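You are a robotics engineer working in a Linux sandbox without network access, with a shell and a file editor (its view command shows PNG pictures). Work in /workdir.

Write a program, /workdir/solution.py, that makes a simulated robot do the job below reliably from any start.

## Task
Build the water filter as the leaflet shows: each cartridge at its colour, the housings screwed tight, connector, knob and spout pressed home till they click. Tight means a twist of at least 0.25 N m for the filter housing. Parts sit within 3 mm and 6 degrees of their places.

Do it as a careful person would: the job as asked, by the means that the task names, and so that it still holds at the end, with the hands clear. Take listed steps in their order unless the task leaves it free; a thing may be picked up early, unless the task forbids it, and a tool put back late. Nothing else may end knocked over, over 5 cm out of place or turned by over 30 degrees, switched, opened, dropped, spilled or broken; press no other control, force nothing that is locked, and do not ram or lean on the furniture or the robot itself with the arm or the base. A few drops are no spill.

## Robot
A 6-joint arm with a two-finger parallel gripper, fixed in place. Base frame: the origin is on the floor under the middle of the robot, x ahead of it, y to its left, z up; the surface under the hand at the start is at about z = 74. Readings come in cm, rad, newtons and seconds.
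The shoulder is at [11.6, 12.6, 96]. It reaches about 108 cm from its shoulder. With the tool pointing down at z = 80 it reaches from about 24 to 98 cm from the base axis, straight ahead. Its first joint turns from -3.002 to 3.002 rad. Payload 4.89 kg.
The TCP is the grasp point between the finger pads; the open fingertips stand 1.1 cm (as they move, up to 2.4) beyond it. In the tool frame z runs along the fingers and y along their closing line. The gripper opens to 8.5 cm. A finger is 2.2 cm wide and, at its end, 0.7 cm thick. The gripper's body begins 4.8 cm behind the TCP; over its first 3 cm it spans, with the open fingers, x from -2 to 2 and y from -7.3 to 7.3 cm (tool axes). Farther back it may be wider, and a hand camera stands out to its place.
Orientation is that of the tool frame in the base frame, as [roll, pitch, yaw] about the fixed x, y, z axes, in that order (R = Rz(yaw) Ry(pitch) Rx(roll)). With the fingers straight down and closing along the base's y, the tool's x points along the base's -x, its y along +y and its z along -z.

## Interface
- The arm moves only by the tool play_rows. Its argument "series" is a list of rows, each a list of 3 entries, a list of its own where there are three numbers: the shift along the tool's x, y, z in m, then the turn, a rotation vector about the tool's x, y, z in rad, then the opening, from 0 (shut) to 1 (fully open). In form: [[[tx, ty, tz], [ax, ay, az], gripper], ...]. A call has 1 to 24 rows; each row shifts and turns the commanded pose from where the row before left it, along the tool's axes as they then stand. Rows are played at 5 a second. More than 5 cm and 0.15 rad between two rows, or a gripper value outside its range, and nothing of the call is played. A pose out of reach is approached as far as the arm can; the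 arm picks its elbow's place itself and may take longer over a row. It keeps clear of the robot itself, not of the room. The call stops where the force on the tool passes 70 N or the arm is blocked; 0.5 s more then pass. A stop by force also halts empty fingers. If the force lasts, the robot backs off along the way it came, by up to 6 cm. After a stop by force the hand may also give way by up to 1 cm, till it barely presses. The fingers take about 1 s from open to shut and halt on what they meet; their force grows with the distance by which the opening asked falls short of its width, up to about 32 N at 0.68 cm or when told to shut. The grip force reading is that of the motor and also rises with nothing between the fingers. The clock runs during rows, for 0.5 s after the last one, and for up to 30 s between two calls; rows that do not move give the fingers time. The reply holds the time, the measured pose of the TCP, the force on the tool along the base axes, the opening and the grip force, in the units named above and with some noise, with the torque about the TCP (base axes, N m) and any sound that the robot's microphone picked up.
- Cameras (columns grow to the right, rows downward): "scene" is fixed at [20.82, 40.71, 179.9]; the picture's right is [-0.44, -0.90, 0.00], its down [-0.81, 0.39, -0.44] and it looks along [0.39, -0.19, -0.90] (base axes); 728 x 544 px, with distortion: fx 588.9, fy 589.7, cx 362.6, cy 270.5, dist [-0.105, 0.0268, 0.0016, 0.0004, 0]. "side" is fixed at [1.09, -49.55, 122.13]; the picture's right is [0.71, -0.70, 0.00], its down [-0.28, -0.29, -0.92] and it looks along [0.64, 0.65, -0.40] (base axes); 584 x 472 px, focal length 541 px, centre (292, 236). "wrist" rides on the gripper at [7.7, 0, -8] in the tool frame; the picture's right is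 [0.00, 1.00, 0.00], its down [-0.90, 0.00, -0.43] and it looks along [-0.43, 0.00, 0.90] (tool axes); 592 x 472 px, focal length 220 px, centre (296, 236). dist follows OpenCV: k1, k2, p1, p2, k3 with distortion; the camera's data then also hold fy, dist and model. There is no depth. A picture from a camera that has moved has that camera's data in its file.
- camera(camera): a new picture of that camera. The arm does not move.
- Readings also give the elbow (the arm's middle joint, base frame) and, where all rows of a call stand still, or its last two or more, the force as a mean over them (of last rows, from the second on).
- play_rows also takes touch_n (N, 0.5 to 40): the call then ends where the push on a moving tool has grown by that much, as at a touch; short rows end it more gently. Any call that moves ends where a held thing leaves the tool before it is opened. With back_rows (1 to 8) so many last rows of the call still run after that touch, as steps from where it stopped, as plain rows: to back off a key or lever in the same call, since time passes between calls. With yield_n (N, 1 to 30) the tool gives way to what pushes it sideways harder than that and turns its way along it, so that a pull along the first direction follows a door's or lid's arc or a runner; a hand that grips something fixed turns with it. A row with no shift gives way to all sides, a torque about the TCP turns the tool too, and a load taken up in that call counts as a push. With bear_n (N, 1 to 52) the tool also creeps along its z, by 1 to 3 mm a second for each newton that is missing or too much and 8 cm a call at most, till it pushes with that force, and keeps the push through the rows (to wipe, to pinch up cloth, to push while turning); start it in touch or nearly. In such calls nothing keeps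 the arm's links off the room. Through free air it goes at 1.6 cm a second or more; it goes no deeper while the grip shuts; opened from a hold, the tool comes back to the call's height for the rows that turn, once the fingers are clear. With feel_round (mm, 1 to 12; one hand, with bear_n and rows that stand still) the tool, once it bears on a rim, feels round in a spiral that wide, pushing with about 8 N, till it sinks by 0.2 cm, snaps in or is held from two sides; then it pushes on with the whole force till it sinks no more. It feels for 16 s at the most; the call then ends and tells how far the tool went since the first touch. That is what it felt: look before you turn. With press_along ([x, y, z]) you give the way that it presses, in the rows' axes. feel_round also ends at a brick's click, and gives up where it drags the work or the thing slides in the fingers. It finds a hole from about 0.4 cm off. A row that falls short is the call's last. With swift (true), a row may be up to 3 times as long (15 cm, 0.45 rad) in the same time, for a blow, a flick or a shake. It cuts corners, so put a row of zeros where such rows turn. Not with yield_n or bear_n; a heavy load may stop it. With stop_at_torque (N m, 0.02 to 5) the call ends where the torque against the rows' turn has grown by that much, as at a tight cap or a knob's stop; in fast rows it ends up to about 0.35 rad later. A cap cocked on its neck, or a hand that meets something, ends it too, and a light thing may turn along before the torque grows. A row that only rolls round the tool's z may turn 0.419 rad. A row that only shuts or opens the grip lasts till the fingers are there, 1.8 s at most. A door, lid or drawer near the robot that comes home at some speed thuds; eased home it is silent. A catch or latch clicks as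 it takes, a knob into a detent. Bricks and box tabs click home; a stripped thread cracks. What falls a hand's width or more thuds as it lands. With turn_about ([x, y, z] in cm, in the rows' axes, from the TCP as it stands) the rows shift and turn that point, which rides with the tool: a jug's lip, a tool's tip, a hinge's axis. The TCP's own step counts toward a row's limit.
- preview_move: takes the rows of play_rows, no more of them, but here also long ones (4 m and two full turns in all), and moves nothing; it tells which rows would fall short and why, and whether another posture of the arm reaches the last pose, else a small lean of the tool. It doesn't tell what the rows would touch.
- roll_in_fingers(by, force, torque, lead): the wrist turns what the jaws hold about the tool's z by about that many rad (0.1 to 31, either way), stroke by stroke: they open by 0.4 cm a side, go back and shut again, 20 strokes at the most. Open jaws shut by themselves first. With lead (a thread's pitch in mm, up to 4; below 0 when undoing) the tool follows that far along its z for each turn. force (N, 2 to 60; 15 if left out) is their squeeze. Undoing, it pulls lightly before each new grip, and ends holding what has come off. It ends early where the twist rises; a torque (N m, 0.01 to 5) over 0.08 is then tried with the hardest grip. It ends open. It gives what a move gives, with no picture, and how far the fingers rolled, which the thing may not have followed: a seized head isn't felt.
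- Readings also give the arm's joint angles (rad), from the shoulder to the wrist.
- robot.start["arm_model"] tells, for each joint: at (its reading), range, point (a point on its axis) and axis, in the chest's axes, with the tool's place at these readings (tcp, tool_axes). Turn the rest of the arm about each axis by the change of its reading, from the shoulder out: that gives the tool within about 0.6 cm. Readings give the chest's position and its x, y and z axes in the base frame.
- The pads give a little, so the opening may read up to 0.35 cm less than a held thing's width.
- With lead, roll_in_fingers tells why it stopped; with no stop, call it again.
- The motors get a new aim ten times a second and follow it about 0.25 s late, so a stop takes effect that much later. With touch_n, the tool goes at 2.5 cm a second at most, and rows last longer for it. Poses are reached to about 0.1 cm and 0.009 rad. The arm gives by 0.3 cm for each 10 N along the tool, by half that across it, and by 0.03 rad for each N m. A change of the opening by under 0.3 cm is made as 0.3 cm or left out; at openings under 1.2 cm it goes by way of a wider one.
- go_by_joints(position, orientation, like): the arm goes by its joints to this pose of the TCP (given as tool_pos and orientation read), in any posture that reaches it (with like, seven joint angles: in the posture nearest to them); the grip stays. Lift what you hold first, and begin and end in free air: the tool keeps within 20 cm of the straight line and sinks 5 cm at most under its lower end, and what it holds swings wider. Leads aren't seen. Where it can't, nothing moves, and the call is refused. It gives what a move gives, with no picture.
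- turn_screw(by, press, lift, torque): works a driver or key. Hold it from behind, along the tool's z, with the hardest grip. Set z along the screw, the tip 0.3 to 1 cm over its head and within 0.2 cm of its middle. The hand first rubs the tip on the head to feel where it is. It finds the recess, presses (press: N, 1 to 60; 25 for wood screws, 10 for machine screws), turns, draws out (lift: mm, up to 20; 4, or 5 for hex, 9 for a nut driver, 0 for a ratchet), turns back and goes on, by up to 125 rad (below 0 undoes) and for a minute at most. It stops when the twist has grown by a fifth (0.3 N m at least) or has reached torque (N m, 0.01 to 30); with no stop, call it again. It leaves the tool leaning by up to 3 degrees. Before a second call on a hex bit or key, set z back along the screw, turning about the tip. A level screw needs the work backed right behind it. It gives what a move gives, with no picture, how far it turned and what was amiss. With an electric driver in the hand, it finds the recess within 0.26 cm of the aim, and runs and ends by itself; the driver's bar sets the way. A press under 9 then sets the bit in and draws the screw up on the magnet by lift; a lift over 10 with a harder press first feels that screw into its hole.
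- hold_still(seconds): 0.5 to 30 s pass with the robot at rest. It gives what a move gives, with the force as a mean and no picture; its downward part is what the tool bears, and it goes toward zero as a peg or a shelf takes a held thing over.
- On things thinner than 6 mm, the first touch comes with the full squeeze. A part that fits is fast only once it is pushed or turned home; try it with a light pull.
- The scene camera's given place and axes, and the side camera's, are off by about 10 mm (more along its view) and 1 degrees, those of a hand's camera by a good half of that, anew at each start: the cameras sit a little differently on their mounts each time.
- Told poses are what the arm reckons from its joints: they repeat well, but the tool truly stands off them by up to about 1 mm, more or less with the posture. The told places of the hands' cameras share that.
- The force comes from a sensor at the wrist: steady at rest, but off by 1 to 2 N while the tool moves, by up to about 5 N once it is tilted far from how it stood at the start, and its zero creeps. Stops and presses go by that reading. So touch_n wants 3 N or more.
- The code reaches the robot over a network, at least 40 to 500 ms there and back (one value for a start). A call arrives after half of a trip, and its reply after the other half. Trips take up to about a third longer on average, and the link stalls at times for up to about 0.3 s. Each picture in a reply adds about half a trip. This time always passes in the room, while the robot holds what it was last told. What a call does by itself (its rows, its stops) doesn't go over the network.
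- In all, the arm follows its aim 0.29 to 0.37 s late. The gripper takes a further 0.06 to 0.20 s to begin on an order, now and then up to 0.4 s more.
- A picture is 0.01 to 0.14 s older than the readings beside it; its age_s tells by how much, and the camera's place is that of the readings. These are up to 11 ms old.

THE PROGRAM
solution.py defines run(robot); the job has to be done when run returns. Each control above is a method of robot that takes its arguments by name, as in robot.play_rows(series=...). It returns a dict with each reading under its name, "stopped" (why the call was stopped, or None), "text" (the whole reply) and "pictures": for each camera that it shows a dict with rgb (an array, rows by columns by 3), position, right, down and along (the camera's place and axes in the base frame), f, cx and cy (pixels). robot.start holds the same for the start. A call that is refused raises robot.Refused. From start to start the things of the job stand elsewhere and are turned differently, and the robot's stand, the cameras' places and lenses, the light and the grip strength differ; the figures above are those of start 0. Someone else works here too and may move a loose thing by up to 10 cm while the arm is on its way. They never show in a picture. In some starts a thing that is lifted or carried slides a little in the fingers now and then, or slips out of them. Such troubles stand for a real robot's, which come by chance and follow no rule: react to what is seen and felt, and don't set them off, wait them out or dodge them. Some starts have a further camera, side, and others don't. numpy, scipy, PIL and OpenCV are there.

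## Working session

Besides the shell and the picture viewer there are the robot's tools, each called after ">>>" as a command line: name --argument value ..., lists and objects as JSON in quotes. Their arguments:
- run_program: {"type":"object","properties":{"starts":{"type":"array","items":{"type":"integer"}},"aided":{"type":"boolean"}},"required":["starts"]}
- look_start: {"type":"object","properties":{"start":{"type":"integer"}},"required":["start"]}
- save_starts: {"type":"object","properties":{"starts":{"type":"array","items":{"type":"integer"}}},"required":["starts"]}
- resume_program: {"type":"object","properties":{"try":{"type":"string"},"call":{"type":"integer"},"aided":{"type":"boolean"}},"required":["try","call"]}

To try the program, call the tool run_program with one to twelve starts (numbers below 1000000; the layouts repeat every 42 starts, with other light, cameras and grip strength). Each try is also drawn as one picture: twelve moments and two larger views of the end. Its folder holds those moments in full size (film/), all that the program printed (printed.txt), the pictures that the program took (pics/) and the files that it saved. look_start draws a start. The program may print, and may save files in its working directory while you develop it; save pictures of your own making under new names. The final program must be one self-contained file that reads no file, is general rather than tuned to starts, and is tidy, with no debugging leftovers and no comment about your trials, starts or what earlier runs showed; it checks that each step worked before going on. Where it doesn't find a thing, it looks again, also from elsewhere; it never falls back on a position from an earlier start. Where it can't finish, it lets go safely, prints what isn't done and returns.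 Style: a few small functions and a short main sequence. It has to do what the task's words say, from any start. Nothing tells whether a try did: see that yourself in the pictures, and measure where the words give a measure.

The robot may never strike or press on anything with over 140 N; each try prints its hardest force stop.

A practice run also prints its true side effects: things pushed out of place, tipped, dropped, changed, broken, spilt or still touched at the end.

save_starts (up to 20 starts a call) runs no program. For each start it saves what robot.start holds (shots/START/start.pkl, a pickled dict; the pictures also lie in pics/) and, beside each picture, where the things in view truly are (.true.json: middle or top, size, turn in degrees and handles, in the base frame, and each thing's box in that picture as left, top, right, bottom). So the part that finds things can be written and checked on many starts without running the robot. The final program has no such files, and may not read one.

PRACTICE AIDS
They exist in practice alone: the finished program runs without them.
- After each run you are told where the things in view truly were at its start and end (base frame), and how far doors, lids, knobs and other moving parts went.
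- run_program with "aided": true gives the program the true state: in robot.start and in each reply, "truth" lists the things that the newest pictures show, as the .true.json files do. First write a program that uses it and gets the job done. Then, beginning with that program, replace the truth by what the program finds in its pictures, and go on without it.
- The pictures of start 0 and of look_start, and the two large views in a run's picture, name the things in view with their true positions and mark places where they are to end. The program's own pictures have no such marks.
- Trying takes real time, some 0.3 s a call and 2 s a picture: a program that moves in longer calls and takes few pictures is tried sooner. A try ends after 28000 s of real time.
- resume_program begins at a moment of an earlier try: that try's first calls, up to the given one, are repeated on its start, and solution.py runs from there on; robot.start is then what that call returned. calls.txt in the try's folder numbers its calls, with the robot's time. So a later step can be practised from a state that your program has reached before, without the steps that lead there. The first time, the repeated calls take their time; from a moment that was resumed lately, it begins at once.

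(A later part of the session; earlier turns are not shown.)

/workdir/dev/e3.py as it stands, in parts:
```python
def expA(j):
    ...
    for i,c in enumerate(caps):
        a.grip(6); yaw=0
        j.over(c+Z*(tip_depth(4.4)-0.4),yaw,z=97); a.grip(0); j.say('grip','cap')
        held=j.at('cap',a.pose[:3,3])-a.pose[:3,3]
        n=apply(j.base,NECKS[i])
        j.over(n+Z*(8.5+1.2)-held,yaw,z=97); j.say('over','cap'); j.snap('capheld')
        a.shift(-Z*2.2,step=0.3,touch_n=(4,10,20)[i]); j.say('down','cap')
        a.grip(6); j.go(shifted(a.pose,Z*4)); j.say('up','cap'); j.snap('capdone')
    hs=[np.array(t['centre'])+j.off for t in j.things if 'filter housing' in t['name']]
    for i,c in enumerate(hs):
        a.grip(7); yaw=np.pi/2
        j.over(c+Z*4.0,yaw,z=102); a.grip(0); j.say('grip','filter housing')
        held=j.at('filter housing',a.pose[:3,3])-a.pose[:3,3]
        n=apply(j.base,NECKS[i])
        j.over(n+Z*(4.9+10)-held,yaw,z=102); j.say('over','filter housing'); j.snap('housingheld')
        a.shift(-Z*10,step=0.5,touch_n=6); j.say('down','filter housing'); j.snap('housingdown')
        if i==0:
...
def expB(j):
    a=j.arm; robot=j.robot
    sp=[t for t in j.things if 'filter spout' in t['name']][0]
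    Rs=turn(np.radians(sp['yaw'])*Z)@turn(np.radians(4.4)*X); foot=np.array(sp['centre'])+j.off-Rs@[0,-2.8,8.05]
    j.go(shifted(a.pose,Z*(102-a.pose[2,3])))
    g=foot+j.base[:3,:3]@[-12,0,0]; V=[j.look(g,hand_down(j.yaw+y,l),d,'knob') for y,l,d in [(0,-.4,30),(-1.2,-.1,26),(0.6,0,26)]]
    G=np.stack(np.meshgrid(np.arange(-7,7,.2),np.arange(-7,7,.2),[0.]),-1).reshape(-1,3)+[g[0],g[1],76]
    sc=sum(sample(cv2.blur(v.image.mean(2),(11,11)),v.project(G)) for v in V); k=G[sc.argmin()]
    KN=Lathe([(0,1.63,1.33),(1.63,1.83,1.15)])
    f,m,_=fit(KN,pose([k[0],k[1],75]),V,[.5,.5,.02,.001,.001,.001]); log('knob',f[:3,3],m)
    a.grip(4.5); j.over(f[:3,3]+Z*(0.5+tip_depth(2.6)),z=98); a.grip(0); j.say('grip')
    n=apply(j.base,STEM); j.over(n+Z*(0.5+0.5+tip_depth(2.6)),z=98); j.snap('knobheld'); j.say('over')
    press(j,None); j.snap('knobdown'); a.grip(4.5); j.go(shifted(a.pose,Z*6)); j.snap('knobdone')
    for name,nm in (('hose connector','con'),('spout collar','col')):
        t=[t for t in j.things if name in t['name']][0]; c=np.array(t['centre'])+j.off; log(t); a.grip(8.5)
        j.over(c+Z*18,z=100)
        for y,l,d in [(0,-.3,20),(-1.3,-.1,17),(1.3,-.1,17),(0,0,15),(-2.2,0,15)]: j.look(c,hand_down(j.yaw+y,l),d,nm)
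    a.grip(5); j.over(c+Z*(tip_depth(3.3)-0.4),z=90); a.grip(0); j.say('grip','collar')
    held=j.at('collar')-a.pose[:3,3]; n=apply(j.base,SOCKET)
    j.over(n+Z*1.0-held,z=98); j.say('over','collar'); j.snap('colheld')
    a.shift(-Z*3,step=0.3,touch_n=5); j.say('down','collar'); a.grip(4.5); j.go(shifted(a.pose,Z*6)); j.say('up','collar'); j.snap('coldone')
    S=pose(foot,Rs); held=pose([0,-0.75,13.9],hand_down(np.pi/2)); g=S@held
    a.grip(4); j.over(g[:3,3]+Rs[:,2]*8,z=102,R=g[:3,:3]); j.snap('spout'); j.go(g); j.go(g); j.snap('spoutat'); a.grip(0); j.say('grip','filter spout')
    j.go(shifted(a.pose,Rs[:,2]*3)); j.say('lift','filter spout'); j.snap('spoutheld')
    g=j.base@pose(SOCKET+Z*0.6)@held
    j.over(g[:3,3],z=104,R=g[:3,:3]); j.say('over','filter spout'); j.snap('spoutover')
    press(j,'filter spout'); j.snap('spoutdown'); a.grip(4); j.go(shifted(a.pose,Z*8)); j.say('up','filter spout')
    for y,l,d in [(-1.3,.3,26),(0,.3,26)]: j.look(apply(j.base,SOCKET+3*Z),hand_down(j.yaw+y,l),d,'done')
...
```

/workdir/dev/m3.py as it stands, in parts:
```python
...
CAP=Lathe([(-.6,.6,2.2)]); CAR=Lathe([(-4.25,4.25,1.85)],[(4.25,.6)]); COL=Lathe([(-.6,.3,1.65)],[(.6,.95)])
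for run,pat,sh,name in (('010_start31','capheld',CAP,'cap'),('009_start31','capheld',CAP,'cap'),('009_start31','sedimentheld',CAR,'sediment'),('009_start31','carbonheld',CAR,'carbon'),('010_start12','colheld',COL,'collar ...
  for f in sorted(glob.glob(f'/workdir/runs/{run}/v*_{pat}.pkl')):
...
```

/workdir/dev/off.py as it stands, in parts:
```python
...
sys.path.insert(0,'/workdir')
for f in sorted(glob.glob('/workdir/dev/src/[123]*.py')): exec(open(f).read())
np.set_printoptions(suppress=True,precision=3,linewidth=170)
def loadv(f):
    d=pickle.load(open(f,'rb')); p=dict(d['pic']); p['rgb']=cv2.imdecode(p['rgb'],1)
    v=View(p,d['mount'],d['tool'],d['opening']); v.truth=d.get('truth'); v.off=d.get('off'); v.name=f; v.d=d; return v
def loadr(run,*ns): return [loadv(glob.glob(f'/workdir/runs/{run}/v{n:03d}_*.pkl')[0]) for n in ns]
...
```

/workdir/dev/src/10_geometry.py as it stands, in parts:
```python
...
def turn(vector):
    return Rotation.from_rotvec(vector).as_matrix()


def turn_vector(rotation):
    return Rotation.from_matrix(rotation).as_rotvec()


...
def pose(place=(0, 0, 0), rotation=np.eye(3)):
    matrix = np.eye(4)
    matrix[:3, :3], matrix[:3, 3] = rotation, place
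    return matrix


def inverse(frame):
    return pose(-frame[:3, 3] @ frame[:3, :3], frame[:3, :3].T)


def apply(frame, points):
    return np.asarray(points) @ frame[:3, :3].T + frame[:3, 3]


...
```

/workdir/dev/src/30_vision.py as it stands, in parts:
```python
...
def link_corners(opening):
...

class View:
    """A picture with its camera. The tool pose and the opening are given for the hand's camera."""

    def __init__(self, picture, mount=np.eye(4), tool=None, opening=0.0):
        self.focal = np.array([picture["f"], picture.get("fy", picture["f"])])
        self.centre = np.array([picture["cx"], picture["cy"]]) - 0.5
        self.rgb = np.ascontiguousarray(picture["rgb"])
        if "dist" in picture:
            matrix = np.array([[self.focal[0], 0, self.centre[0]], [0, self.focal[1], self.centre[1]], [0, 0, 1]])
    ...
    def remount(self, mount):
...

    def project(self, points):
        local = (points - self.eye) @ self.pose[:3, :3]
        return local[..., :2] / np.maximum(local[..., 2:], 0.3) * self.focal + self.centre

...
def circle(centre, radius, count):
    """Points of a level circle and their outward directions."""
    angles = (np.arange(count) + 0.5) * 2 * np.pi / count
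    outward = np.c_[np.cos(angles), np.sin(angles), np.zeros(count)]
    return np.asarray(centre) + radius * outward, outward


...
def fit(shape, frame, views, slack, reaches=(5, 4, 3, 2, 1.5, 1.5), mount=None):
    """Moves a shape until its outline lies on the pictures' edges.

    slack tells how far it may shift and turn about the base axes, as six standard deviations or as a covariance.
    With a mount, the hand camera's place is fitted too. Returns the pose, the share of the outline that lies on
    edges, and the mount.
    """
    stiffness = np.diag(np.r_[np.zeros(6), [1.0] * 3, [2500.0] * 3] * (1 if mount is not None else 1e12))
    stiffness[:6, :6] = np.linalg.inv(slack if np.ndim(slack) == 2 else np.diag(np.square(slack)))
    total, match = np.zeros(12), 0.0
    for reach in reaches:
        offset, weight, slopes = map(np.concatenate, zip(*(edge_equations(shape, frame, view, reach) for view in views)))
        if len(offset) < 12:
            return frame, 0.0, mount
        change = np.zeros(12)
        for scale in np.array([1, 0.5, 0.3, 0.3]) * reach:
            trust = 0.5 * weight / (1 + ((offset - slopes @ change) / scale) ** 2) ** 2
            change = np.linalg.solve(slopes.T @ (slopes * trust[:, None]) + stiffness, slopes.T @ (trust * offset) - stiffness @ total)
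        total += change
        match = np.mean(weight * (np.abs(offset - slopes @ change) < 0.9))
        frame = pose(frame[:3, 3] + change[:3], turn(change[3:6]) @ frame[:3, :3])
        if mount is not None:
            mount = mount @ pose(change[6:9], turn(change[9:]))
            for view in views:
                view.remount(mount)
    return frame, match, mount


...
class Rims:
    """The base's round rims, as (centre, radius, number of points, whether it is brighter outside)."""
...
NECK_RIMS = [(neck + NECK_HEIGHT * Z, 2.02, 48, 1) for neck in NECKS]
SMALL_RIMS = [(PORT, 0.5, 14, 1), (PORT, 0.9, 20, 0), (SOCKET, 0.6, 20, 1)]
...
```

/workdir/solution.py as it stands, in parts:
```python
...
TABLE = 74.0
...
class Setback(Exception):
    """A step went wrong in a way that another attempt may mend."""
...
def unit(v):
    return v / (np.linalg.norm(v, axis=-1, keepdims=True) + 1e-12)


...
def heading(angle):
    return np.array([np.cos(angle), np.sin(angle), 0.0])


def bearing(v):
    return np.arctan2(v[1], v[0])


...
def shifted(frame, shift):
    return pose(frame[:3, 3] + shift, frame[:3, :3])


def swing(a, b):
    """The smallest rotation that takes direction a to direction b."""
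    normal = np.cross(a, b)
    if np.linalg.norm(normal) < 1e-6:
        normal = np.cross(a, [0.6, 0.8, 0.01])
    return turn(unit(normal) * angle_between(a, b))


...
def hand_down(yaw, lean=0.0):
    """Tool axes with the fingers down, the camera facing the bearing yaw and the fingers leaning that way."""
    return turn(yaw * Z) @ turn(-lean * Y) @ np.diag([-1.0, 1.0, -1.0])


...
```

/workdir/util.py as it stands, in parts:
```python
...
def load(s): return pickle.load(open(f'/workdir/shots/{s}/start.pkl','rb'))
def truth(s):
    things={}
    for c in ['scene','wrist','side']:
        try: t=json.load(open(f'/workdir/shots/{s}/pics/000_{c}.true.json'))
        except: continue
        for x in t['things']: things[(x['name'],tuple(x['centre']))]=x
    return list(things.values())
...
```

View /workdir/pics/a.png

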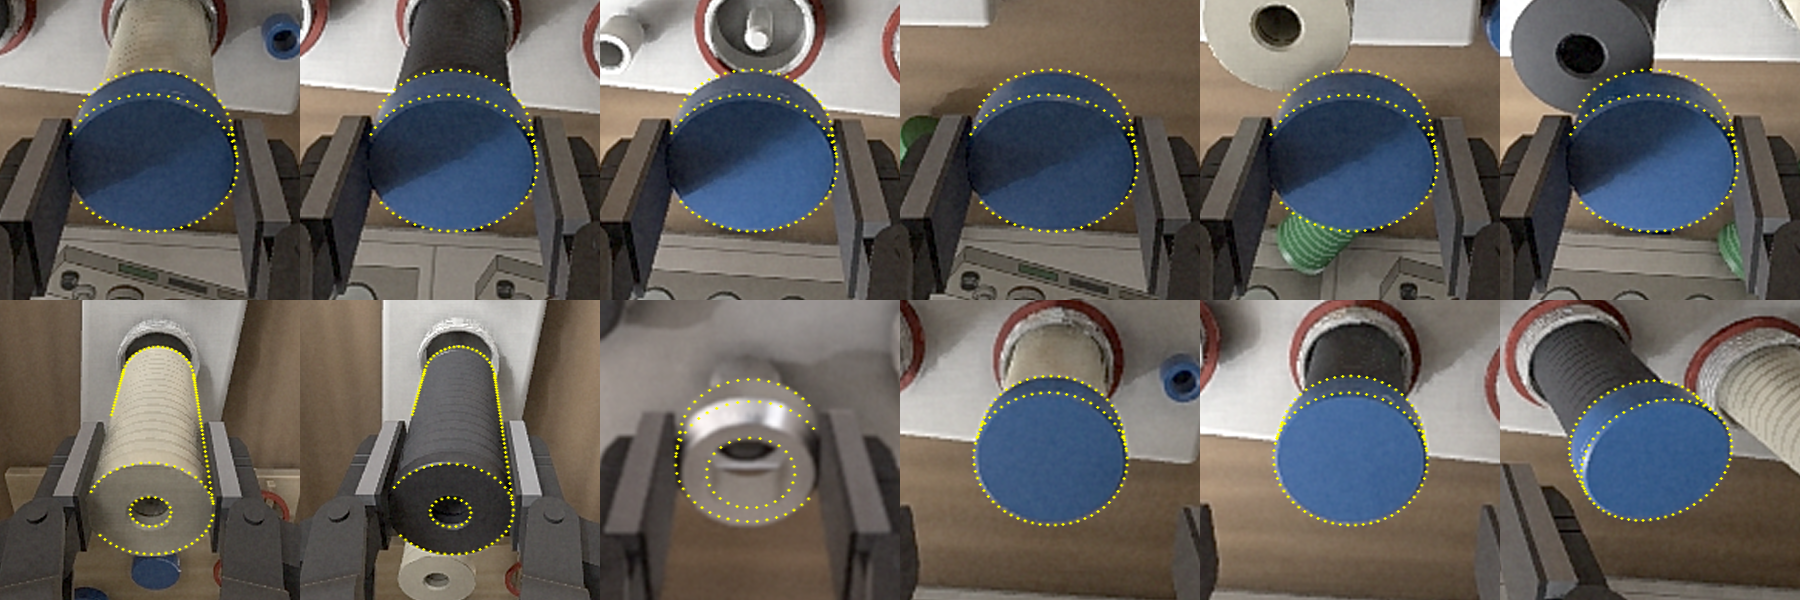

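```bash
cd /workdir/dev; cat > m4.py <<'EOF'
from off import *
for s in (0,12,31,23,5,6,7,8):
    d=pickle.load(open(f'/workdir/shots/{s}/start.pkl','rb'))
    T=pose(d['tool_pos'],Rotation.from_euler('xyz',d['orientation']).as_matrix()); C=View(d['pictures']['wrist']).told
    M=inverse(T)@C; print(s,M[:3,3],np.degrees(turn_vector(M[:3,:3])),d['tool_pos'],d['orientation'],d['pictures']['wrist']['position'], np.array(d['arm_model'].get('tcp')))
print(d['arm_model']); print(d.keys())
EOF
python3 m4.py; cat ../runs/010_start31/pics/003_wrist.json
```

```text
0 [ 7.59   0.047 -8.02 ] [-20.163 -20.055  88.391] [55.61, -7.32, 109.66] [-3.141, 0.0, -3.14] [ 48.02  -7.28 117.68] [55.6  -7.34 13.65]
12 [ 7.79   0.108 -8.07 ] [-19.956 -19.912  88.448] [61.29, 2.18, 110.15] [-3.141, 0.0, 3.142] [ 53.5    2.29 118.22] [61.28  2.18 14.17]
31 [ 7.76  -0.098 -8.03 ] [-19.942 -19.993  88.394] [42.68, -13.27, 110.09] [-3.14, 0.0, -3.141] [ 34.92 -13.36 118.12] [ 42.67 -13.29  14.09]
23 [ 7.76  -0.105 -8.03 ] [-19.983 -19.964  88.345] [47.31, -16.91, 103.98] [3.14, 0.0, -3.14] [ 39.55 -17.04 112.01] [ 47.31 -16.94   7.98]
5 [ 7.56   0.022 -8.06 ] [-20.03  -20.057  88.299] [37.75, 23.41, 102.17] [3.142, 0.0, 3.141] [ 30.19  23.44 110.23] [37.76 23.4   6.18]
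6 [ 7.784  0.05  -8.016] [-19.869 -19.928  88.411] [56.24, -25.76, 108.8] [-3.14, 0.002, -3.14] [ 48.44 -25.71 116.8 ] [ 56.23 -25.8   12.79]
7 [ 7.686 -0.161 -8.005] [-20.113 -20.034  88.377] [64.18, 5.01, 100.56] [3.142, -0.002, -3.14] [ 56.51   4.84 108.58] [64.21  4.98  4.55]
8 [ 7.67  -0.075 -8.   ] [-19.939 -20.123  88.373] [55.4, 8.33, 102.76] [-3.142, 0.0, -3.14] [ 47.73   8.24 110.76] [55.42  8.31  6.75]
{'at': [-0.10385, 0.0192, 0.0, 1.85057, 1.87012, 1.57132, -0.10455], 'range': [[-2.96706, 2.96706], [-1.65806, 1.95477], [0.0, 0.0], [0.03491, 2.86234], [-1.15192, 4.76475], [-2.96706, 2.96706], [-3.05433, 3.05433]], 'point': [[6.0, 0.0, 0.0], [7.43, 13.73, 0.0], [7.43, 13.73, 0.0], [6.89, 0.61, 42.49], [44.14, -3.27, 30.95], [45.46, 9.36, 30.95], [55.41, 8.32, 20.95]], 'axis': [[0.0, 0.0, 1.0], [0.1037, 0.9946, 0.0], [0.0, 0.0, 0.0], [0.1037, 0.9946, 0.0], [-0.1037, -0.9946, 0.0], [-0.9946, 0.1037, -0.0005], [0.0004, -0.0006, -1.0]], 'slides': [False, False, False, False, False, False, False], 'tcp': [55.42, 8.31, 6.75], 'tool_axes': [[-1.0, -0.0007, -0.0004], [-0.0007, 1.0, -0.0006], [0.0004, -0.0006, -1.0]]}
dict_keys(['stopped', 'text', 't', 'tool_pos', 'orientation', 'contact_force', 'wrist_torque', 'opening', 'gripper_force', 'joint angles', 'elbow', 'chest position', 'chest axes', 'pictures', 'arm_model'])
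{"position": [54.63, 16.28, 110.7], "right": [0.1191, 0.9928, -0.0016], "down": [0.9825, -0.1176, 0.1441], "along": [0.1429, -0.0187, -0.9896], "f": 219.7, "cx": 296.0, "cy": 236.0, "age_s": 0.085}
```

```bash
cd /workdir/dev
cat > m5.py <<'EOF'
from off import *
import util
im=np.full((900,1500,3),255,'u1'); col={'carbon':(0,0,0),'mineral':(0,160,0),'sediment':(0,190,220),'cap':(255,60,0),'filter housing':(200,160,120),'filter spout':(255,0,255),'connector':(255,200,0),'seal':(0,0,255),'collar':(120,120,120)}
P=lambda p:(int(750+p[0]*11),int(420-p[1]*11)); far=[]
for s in range(42):
    T=util.truth(s); b=[t for t in T if 'base' in t['name']]
    if not b: print(s,'no base'); continue
    b=b[0]; B=pose([*b['centre'][:2],74],turn(np.radians(b['yaw'])*Z)); n=0
    for t in T:
        for k,c in col.items():
            if k in t['name']:
                n+=1; p=apply(inverse(B),t['centre']); cv2.circle(im,P(p),4,c,-1 if t['tilt']<10 else 1)
                if t['tilt']>10: cv2.putText(im,str(s),(P(p)[0]+4,P(p)[1]),0,.35,c)
                far.append((round(np.hypot(t['centre'][0]-6,t['centre'][1]),1),s,t['name'],t['centre'],t['tilt']))
    if n!=15: print(s,n)
    cv2.drawMarker(im,P(apply(inverse(B),[6,0,0])*[1,.6,1]),(0,0,0),0,8)
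cv2.rectangle(im,P([-18.5,-4.75]),P([18.5,4.75]),(0,0,0))
for x in range(-60,61,10): cv2.putText(im,str(x),P([x,35]),0,.5,(0,0,0))
for y in range(-40,36,10): cv2.putText(im,str(y),P([-66,y]),0,.5,(0,0,0))
cv2.imwrite('/workdir/pics/a.png',im); far.sort(); print(*far[-10:],*far[:5],sep='\n')
EOF
python3 m5.py
```

```text
(np.float64(96.9), 4, 'mineral cartridge', [64.5, 77.3, 78.2], 0)
(np.float64(97.5), 28, 'mineral cartridge', [29.3, 94.7, 78.2], 0)
(np.float64(98.3), 13, 'mineral cartridge', [70.9, 73.8, 75.8], 90)
(np.float64(98.7), 15, 'mineral cartridge', [81.5, 63.5, 75.8], 90)
(np.float64(99.8), 24, 'filter housing', [82.9, -63.6, 76.7], 91)
(np.float64(99.9), 32, 'mineral cartridge', [86.5, 59.1, 78.2], 0)
(np.float64(100.2), 25, 'mineral cartridge', [79.9, 67.7, 75.9], 90)
(np.float64(100.7), 41, 'mineral cartridge', [82.8, 65.1, 78.2], 0)
(np.float64(101.3), 21, 'mineral cartridge', [76.6, 72.7, 78.2], 0)
(np.float64(101.7), 10, 'end cap', [82.9, 66.6, 74.6], 0)
(np.float64(25.8), 21, 'spout collar', [31.6, 2.8, 74.6], 0)
(np.float64(31.1), 12, 'spout collar', [36.0, -8.1, 74.6], 0)
(np.float64(34.0), 4, 'spout collar', [38.2, -10.8, 74.6], 0)
(np.float64(34.9), 33, 'spout collar', [38.5, -12.7, 74.6], 0)
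(np.float64(37.1), 26, 'spout collar', [43.1, -0.2, 74.6], 0)
```

View /workdir/pics/a.png

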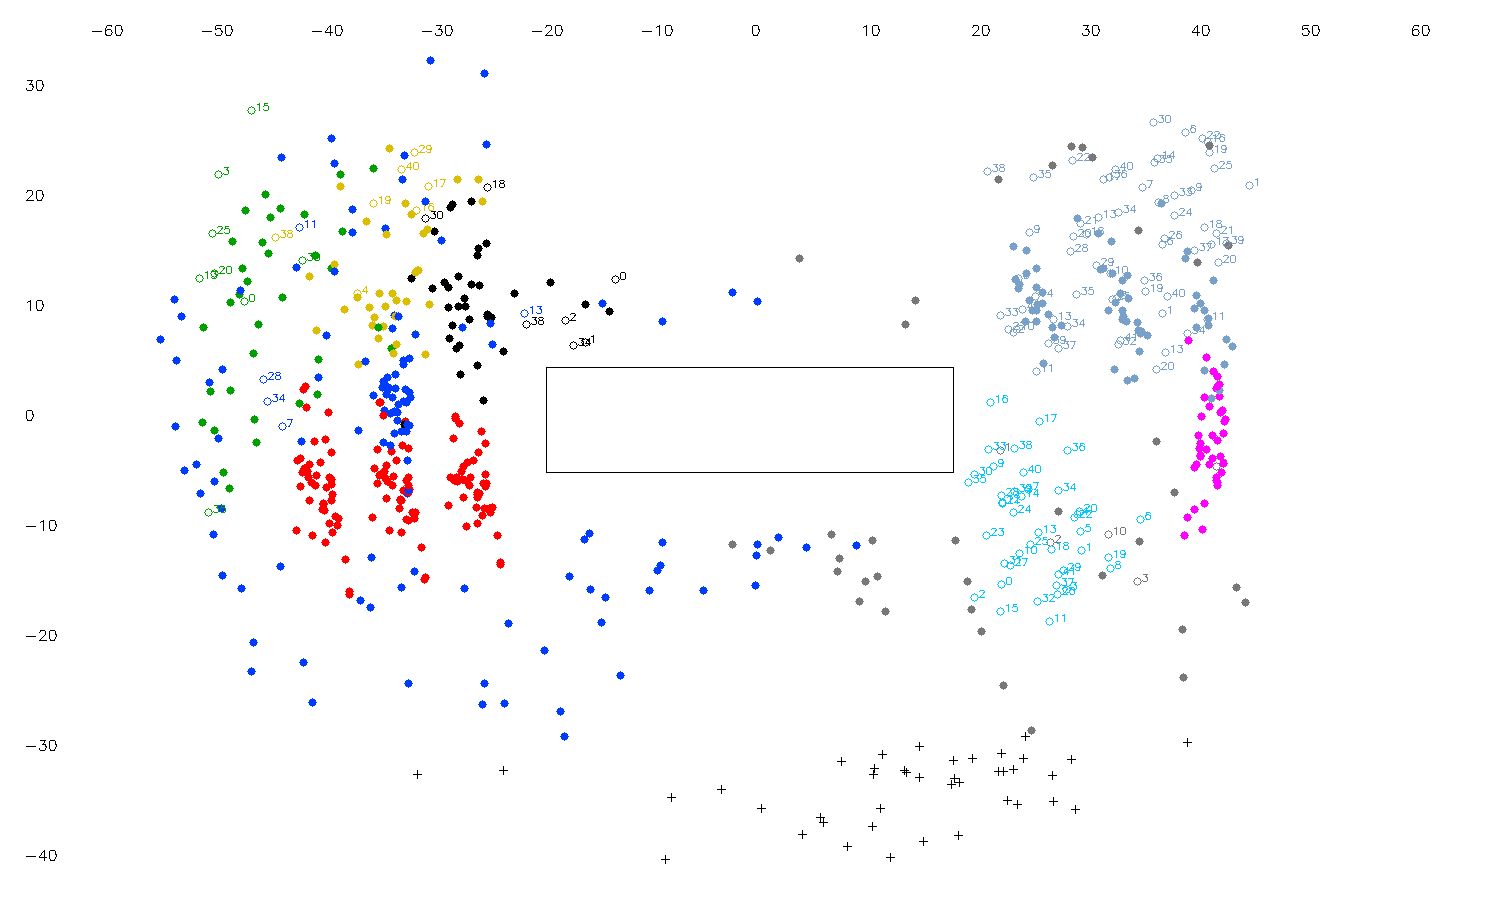

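```bash
cd /workdir/dev; mkdir -p old; cp src/20_arm.py src/30_vision.py exp_common.py old/; python3 - <<'EOF'
import pickle,numpy as np
np.set_printoptions(suppress=True,precision=3,linewidth=170)
A=[]
for s in list(range(45))+[84,85,1000,1001,5000]:
    d=pickle.load(open(f'/workdir/shots/{s}/start.pkl','rb')); A.append(np.r_[d['chest position'],np.ravel(d['chest axes']),d['arm_model']['point'][0],d['joint angles']])
A=np.array(A); print(A.min(0)); print(A.max(0))
EOF
cat > src/20_arm.py <<'EOF'
# ---------------------------------------------------------------- the arm

FULL_OPENING = 8.5
SHOULDER = np.array([6.0, 0.0, 96.0])
REACH = 80.8
ROLL_LIMIT = 2.95


def tip_depth(opening):
    """How far the fingertips stand beyond the TCP."""
    return np.sqrt(5.75 ** 2 - (opening / 2 - 0.57) ** 2) - 3.3


def wrist_joints(place, pointing):
    """The middles of the three wrist joints, from the forearm out, for a TCP and the way that the fingers point."""
    last = place - 24.2 * pointing
    span = last - SHOULDER
    side = heading(bearing(span) - np.arcsin(13.4 / max(np.hypot(*span[:2]), 14)) + np.pi / 2)
    middle = last - 10 * unit(np.cross(pointing, side))
    return np.array([middle - 13.4 * side, middle, last])


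def roll_of(goal):
    """The last joint's angle at a tool pose."""
    _, middle, last = wrist_joints(goal[:3, 3], goal[:3, 2])
    return np.arctan2((last - middle) @ goal[:3, 1], (middle - last) @ goal[:3, 0])


def rolled(place, pointing, roll):
    """The tool pose with the last joint at a given angle."""
    _, middle, last = wrist_joints(place, pointing)
    x = turn(roll * pointing) @ unit(middle - last)
    return pose(place, np.array([x, np.cross(pointing, x), pointing]).T)


def overreach(goal):
    return np.linalg.norm(wrist_joints(goal[:3, 3], goal[:3, 2])[0] - SHOULDER) - REACH


def reachable(goal):
    return overreach(goal) < 0 and abs(roll_of(goal)) < ROLL_LIMIT and np.hypot(*goal[:2, 3]) > 26


def drawn_in(goal):
    """The pose, drawn level toward the robot as far as the arm's reach asks."""
    while overreach(goal) > 0 and np.hypot(*goal[:2, 3]) > 40:
        goal = shifted(goal, -heading(bearing(goal[:3, 3] - SHOULDER)))
    return goal


def line(start, goal, step=4.7, swivel=0.135):
    """Poses along a straight move, on which the last joint turns evenly and so never passes its ends."""
    rolls = roll_of(start), roll_of(goal)
    tilt = turn_vector(swing(start[:3, 2], goal[:3, 2]))
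    count = int(np.linalg.norm(goal[:3, 3] - start[:3, 3]) / step) + 1
    while True:
        poses = [start] + [rolled(start[:3, 3] + share * (goal[:3, 3] - start[:3, 3]), turn(share * tilt) @ start[:3, 2],
                                  rolls[0] + share * (rolls[1] - rolls[0])) for share in np.arange(1, count + 1) / count]
        widest = max(np.linalg.norm(turn_vector(a[:3, :3].T @ b[:3, :3])) for a, b in zip(poses, poses[1:]))
        if widest <= swivel:
            return poses[1:]
        count = max(count + 1, int(count * widest / swivel))


class Arm:
    """Plays poses as rows, and keeps the commanded pose and the latest readings."""

    def __init__(self, robot):
        self.robot = robot
        self.asked = FULL_OPENING
        self.read(robot.start)
        self.aim = self.pose

    def read(self, reply):
        self.reply = reply
        self.pose = pose(reply["tool_pos"], Rotation.from_euler("xyz", reply["orientation"]).as_matrix())
        self.opening = reply["opening"]

    def play(self, poses, **options):
        """Plays one row for each pose. Returns why it stopped, or None."""
        for first in range(0, len(poses), 24):
            rows = []
            for goal in poses[first:first + 24]:
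                change = inverse(self.aim) @ goal
                rows.append([(change[:3, 3] / 100).tolist(), turn_vector(change[:3, :3]).tolist(), float(self.asked / FULL_OPENING)])
                self.aim = goal
            self.read(self.robot.play_rows(series=rows, **options))
            if self.reply["stopped"] or "bear_n" in options or np.linalg.norm(self.pose[:3, 3] - self.aim[:3, 3]) > 1.5:
                self.aim = self.pose
            if self.reply["stopped"]:
                return self.reply["stopped"]
        return None

    def move(self, *goals):
        """Goes through free air, with a short rest at each corner."""
        poses = [self.aim]
        for goal in goals:
            poses += line(poses[-1], goal) + [goal]
        stop = self.play(poses[1:])
        if stop:
            raise Setback(f"a move was stopped: {stop}")

    def feel(self, goal, force, step=0.5):
        """Goes slowly toward a pose. Returns whether something met the hand on the way."""
        return bool(self.play(line(self.aim, goal, step) + [goal], touch_n=force))

    def grip(self, opening):
        self.asked = min(opening, FULL_OPENING)
        self.play([self.aim])


EOF
python3 - <<'EOF'
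s=open('/workdir/dev/src/30_vision.py').read()
a=s.index('class View:'); b=s.index('    def project(')
s=s[:a]+'''def camera_pose(picture):
    axes = np.array([picture["right"], picture["down"], picture["along"]]).T
    return pose(picture["position"], Rotation.from_matrix(axes).as_matrix())


class View:
    """A picture with its camera. For the hand's camera, the tool pose, the mount and the opening are given."""

    def __init__(self, picture, tool=None, mount=None, opening=0.0):
        self.focal = np.array([picture["f"], picture.get("fy", picture["f"])])
        self.centre = np.array([picture["cx"], picture["cy"]]) - 0.5
        self.rgb = np.ascontiguousarray(picture["rgb"])
        if "dist" in picture:
            matrix = np.array([[self.focal[0], 0, self.centre[0]], [0, self.focal[1], self.centre[1]], [0, 0, 1]])
            self.rgb = cv2.undistort(self.rgb, matrix, np.array(picture["dist"], float))
        self.image = cv2.GaussianBlur(np.sqrt(self.rgb.astype(np.float32) / 255), (0, 0), 0.6)
        self.tool, self.opening = tool, opening
        self.place(camera_pose(picture) if tool is None else tool @ mount)

    def place(self, camera):
        self.pose, self.eye = camera, camera[:3, 3]
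        self.free = np.ones(self.rgb.shape[:2], np.uint8)
        if self.tool is not None:
            for corners in link_corners(self.opening):
                hull = cv2.convexHull(self.project(apply(self.tool, corners)).clip(-3000, 3000).astype(np.int32))
                cv2.fillConvexPoly(self.free, hull, 0)
            self.free = cv2.erode(self.free, np.ones((7, 7), np.uint8))

'''+s[b:]
s=s.replace("view.remount(mount)","view.place(view.tool @ mount)")
open('/workdir/dev/src/30_vision.py','w').write(s)
EOF
cat > exp_common.py <<'EOF'

import pickle
np.set_printoptions(suppress=True)
LOG=open('log.txt','w')
def log(*a):
    print(*[np.round(x,2) if isinstance(x,(np.ndarray,float)) else x for x in a],file=LOG,flush=True)
class Exp:
    def __init__(s,robot):
        s.robot=robot; s.arm=Arm(robot); s.things=robot.start.get('truth'); s.n=0; s.mount=inverse(s.arm.pose)@camera_pose(robot.start['pictures']['wrist'])
        t=s.true('base')[0]; s.base=pose([*t['centre'][:2],TABLE],turn(np.radians(t['yaw'])*Z)); s.yaw=np.radians(t['yaw']+90); s.saved=[]
    def snap(s,tag=''):
        r=s.robot.camera(camera='wrist'); v=View(r['pictures']['wrist'],s.arm.pose,s.mount,s.arm.opening); s.n+=1
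        p=dict(r['pictures']['wrist']); p['rgb']=cv2.imencode('.png',p['rgb'])[1]
        d=dict(pic=p,mount=s.mount,tool=s.arm.pose,aim=s.arm.aim,opening=s.arm.opening,truth=r.get('truth'),tag=tag,new=1,q=s.arm.reply['joint angles']); f=f'v{s.n:03d}_{tag}.pkl'
        s.saved.append((d,f)); pickle.dump(d,open(f,'wb'))
        return v
    def look(s,target,R,dist,tag=''):
        s.arm.move(drawn_in(pose(target-R@apply(s.mount,dist*Z),R))); return s.snap(tag)
    def true(s,name,near=None):
        L=[t for t in s.arm.reply.get('truth',[]) if name in t['name']] or [t for t in s.things if name in t['name']]
        if near is not None: L.sort(key=lambda t:np.linalg.norm(np.array(t['centre'])-near))
        return L
    def at(s,name,near=None): return np.array(s.true(name,near)[0]['centre'])
    def say(s,tag,name=None):
        r=s.arm.reply; extra=[l[:60] for l in r['text'].split('\n') if not l.startswith(('t:','tool_pos','orient','contact','wrist_t','opening','gripper_f','joint','elbow','chest','mean f'))]
        t=''
        if name:
            L=[t for t in r.get('truth',[]) if name in t['name']]; L.sort(key=lambda t:np.linalg.norm(np.array(t['centre'])[:2]-s.arm.pose[:2,3]))
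            if L: t=(np.round(apply(inverse(s.base),np.array(L[0]['centre'])),2).tolist(),L[0]['yaw'],L[0]['tilt'])
        log(tag,r['t'],apply(inverse(s.base),s.arm.pose[:3,3]),'F',*r['contact_force'],'T',*r['wrist_torque'],'w',r['opening'],r['gripper_force'],t,*extra)
    def calibrate(s,more=[]):
        base=s.base; s.arm.move(shifted(s.arm.aim,[0,0,max(0,104-s.arm.pose[2,3])]))
        c=apply(base,[-2,0,4]); V=[]
        for yaw,lean,d in [(0,-.3,33),(-1.57,-.3,25),(0,0.25,25),(1.57,-.3,25)]:
            V.append(s.look(c,hand_down(s.yaw+yaw,lean),d,'cal'))
        sl=[1,1,.15,.003,.003,.05]; shape=Rims(NECK_RIMS); m0=s.mount
        f,m,s.mount=fit(shape,base,V,sl,(12,12,9,7,5,4,3),s.mount)
        s.base,m,s.mount=fit(Rims(NECK_RIMS+SMALL_RIMS),f,V,sl,(3,2,1.5,1.5),s.mount)
        log('cal',m,(inverse(m0)@s.mount)[:3,3],'off',s.base[:3,3]-base[:3,3])
        for d,f in s.saved: d['mount']=s.mount; pickle.dump(d,open(f,'wb'))
    def over(s,p,yaw=None,z=95,lean=0,R=None):
        a=s.arm; R=hand_down(s.yaw if yaw is None else yaw,lean) if R is None else R; up=shifted(a.aim,Z*max(0,z-a.pose[2,3]))
        a.move(drawn_in(up),drawn_in(pose([p[0],p[1],max(z,up[2,3])],R)),pose(p,R))
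EOF
cat > e4.py <<'EOF'
def run(robot):
    j=Exp(robot); a=j.arm
    p=dict(robot.start['pictures']); pickle.dump(dict(robot.start,pictures={k:dict(v,rgb=cv2.imencode('.png',v['rgb'])[1]) for k,v in p.items()}),open('start.pkl','wb'))
    j.calibrate()
    for y,lean,xs in ((-10,-.3,(0,-21,-42)),(12,0,(-42,-21,0,20,38)),(-10,-.3,(38,20))):
        for x in xs:
            a.move(drawn_in(pose(apply(j.base,[x,y,24]),hand_down(j.yaw,lean)))); j.snap('survey')
            log(roll_of(a.pose),a.reply['joint angles'][-1],(a.pose-a.aim)[:3,3])
    for x,y,yaw in ((26,-4,-1.2),(-30,0,1.2)):
        a.move(drawn_in(pose(apply(j.base,[x,y,24]),hand_down(j.yaw+yaw,0.1)))); j.snap('extra')
EOF
cat > mk.sh <<'EOF'
#!/bin/bash
cd /workdir; cat dev/src/[1234]*.py dev/exp_common.py $1 > solution.py; python3 -c "import ast;ast.parse(open('solution.py').read())"
EOF
python3 - <<'EOF'
s=open('/workdir/dev/off.py').read()
s=s.replace("[123]*.py","[1-6]*.py").replace("v=View(p,d['mount'],d['tool'],d['opening']);","v=View(p,d['tool'],d['mount'] if 'new' in d else inverse(d['tool'])@camera_pose(p)@d['mount'],d['opening']);")
open('/workdir/dev/off.py','w').write(s)
EOF
python3 - <<'EOF'
from off import *
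for s in (0,5,28):
    d=pickle.load(open(f'/workdir/shots/{s}/start.pkl','rb'))
    T=pose(d['tool_pos'],Rotation.from_euler('xyz',d['orientation']).as_matrix())
    print(roll_of(T),d['joint angles'][-1],wrist_joints(T[:3,3],T[:3,2])[0]-[0,0,96],d['arm_model']['point'][4],abs(rolled(T[:3,3],T[:3,2],roll_of(T))-T).max(),len(line(T,pose([40,40,90],hand_down(-1.5,.3)))))
EOF
./mk.sh dev/e4.py
```

```text
[-0.02  -0.02  95.98   1.     0.     0.    -0.     1.     0.     0.     0.     1.     6.     0.     0.    -1.218 -0.319  0.     1.443  1.623  1.567 -1.218]
[ 0.02   0.02  96.02   1.     0.     0.     0.     1.     0.     0.     0.     1.     6.     0.     0.     1.026  0.281  0.     2.101  1.915  1.573  1.025]
-0.41831583758145 -0.419 [ 41.042 -15.511  37.858] [41.29, -14.88, 37.85] 9.992007221626409e-14 13
0.28959442762015236 0.288 [31.984  7.726 30.371] [31.77, 8.37, 30.38] 9.992007221626409e-14 13
0.31974736588294783 0.319 [33.025  8.931 36.285] [32.81, 9.6, 36.28] 1.0025313912365164e-13 12
```

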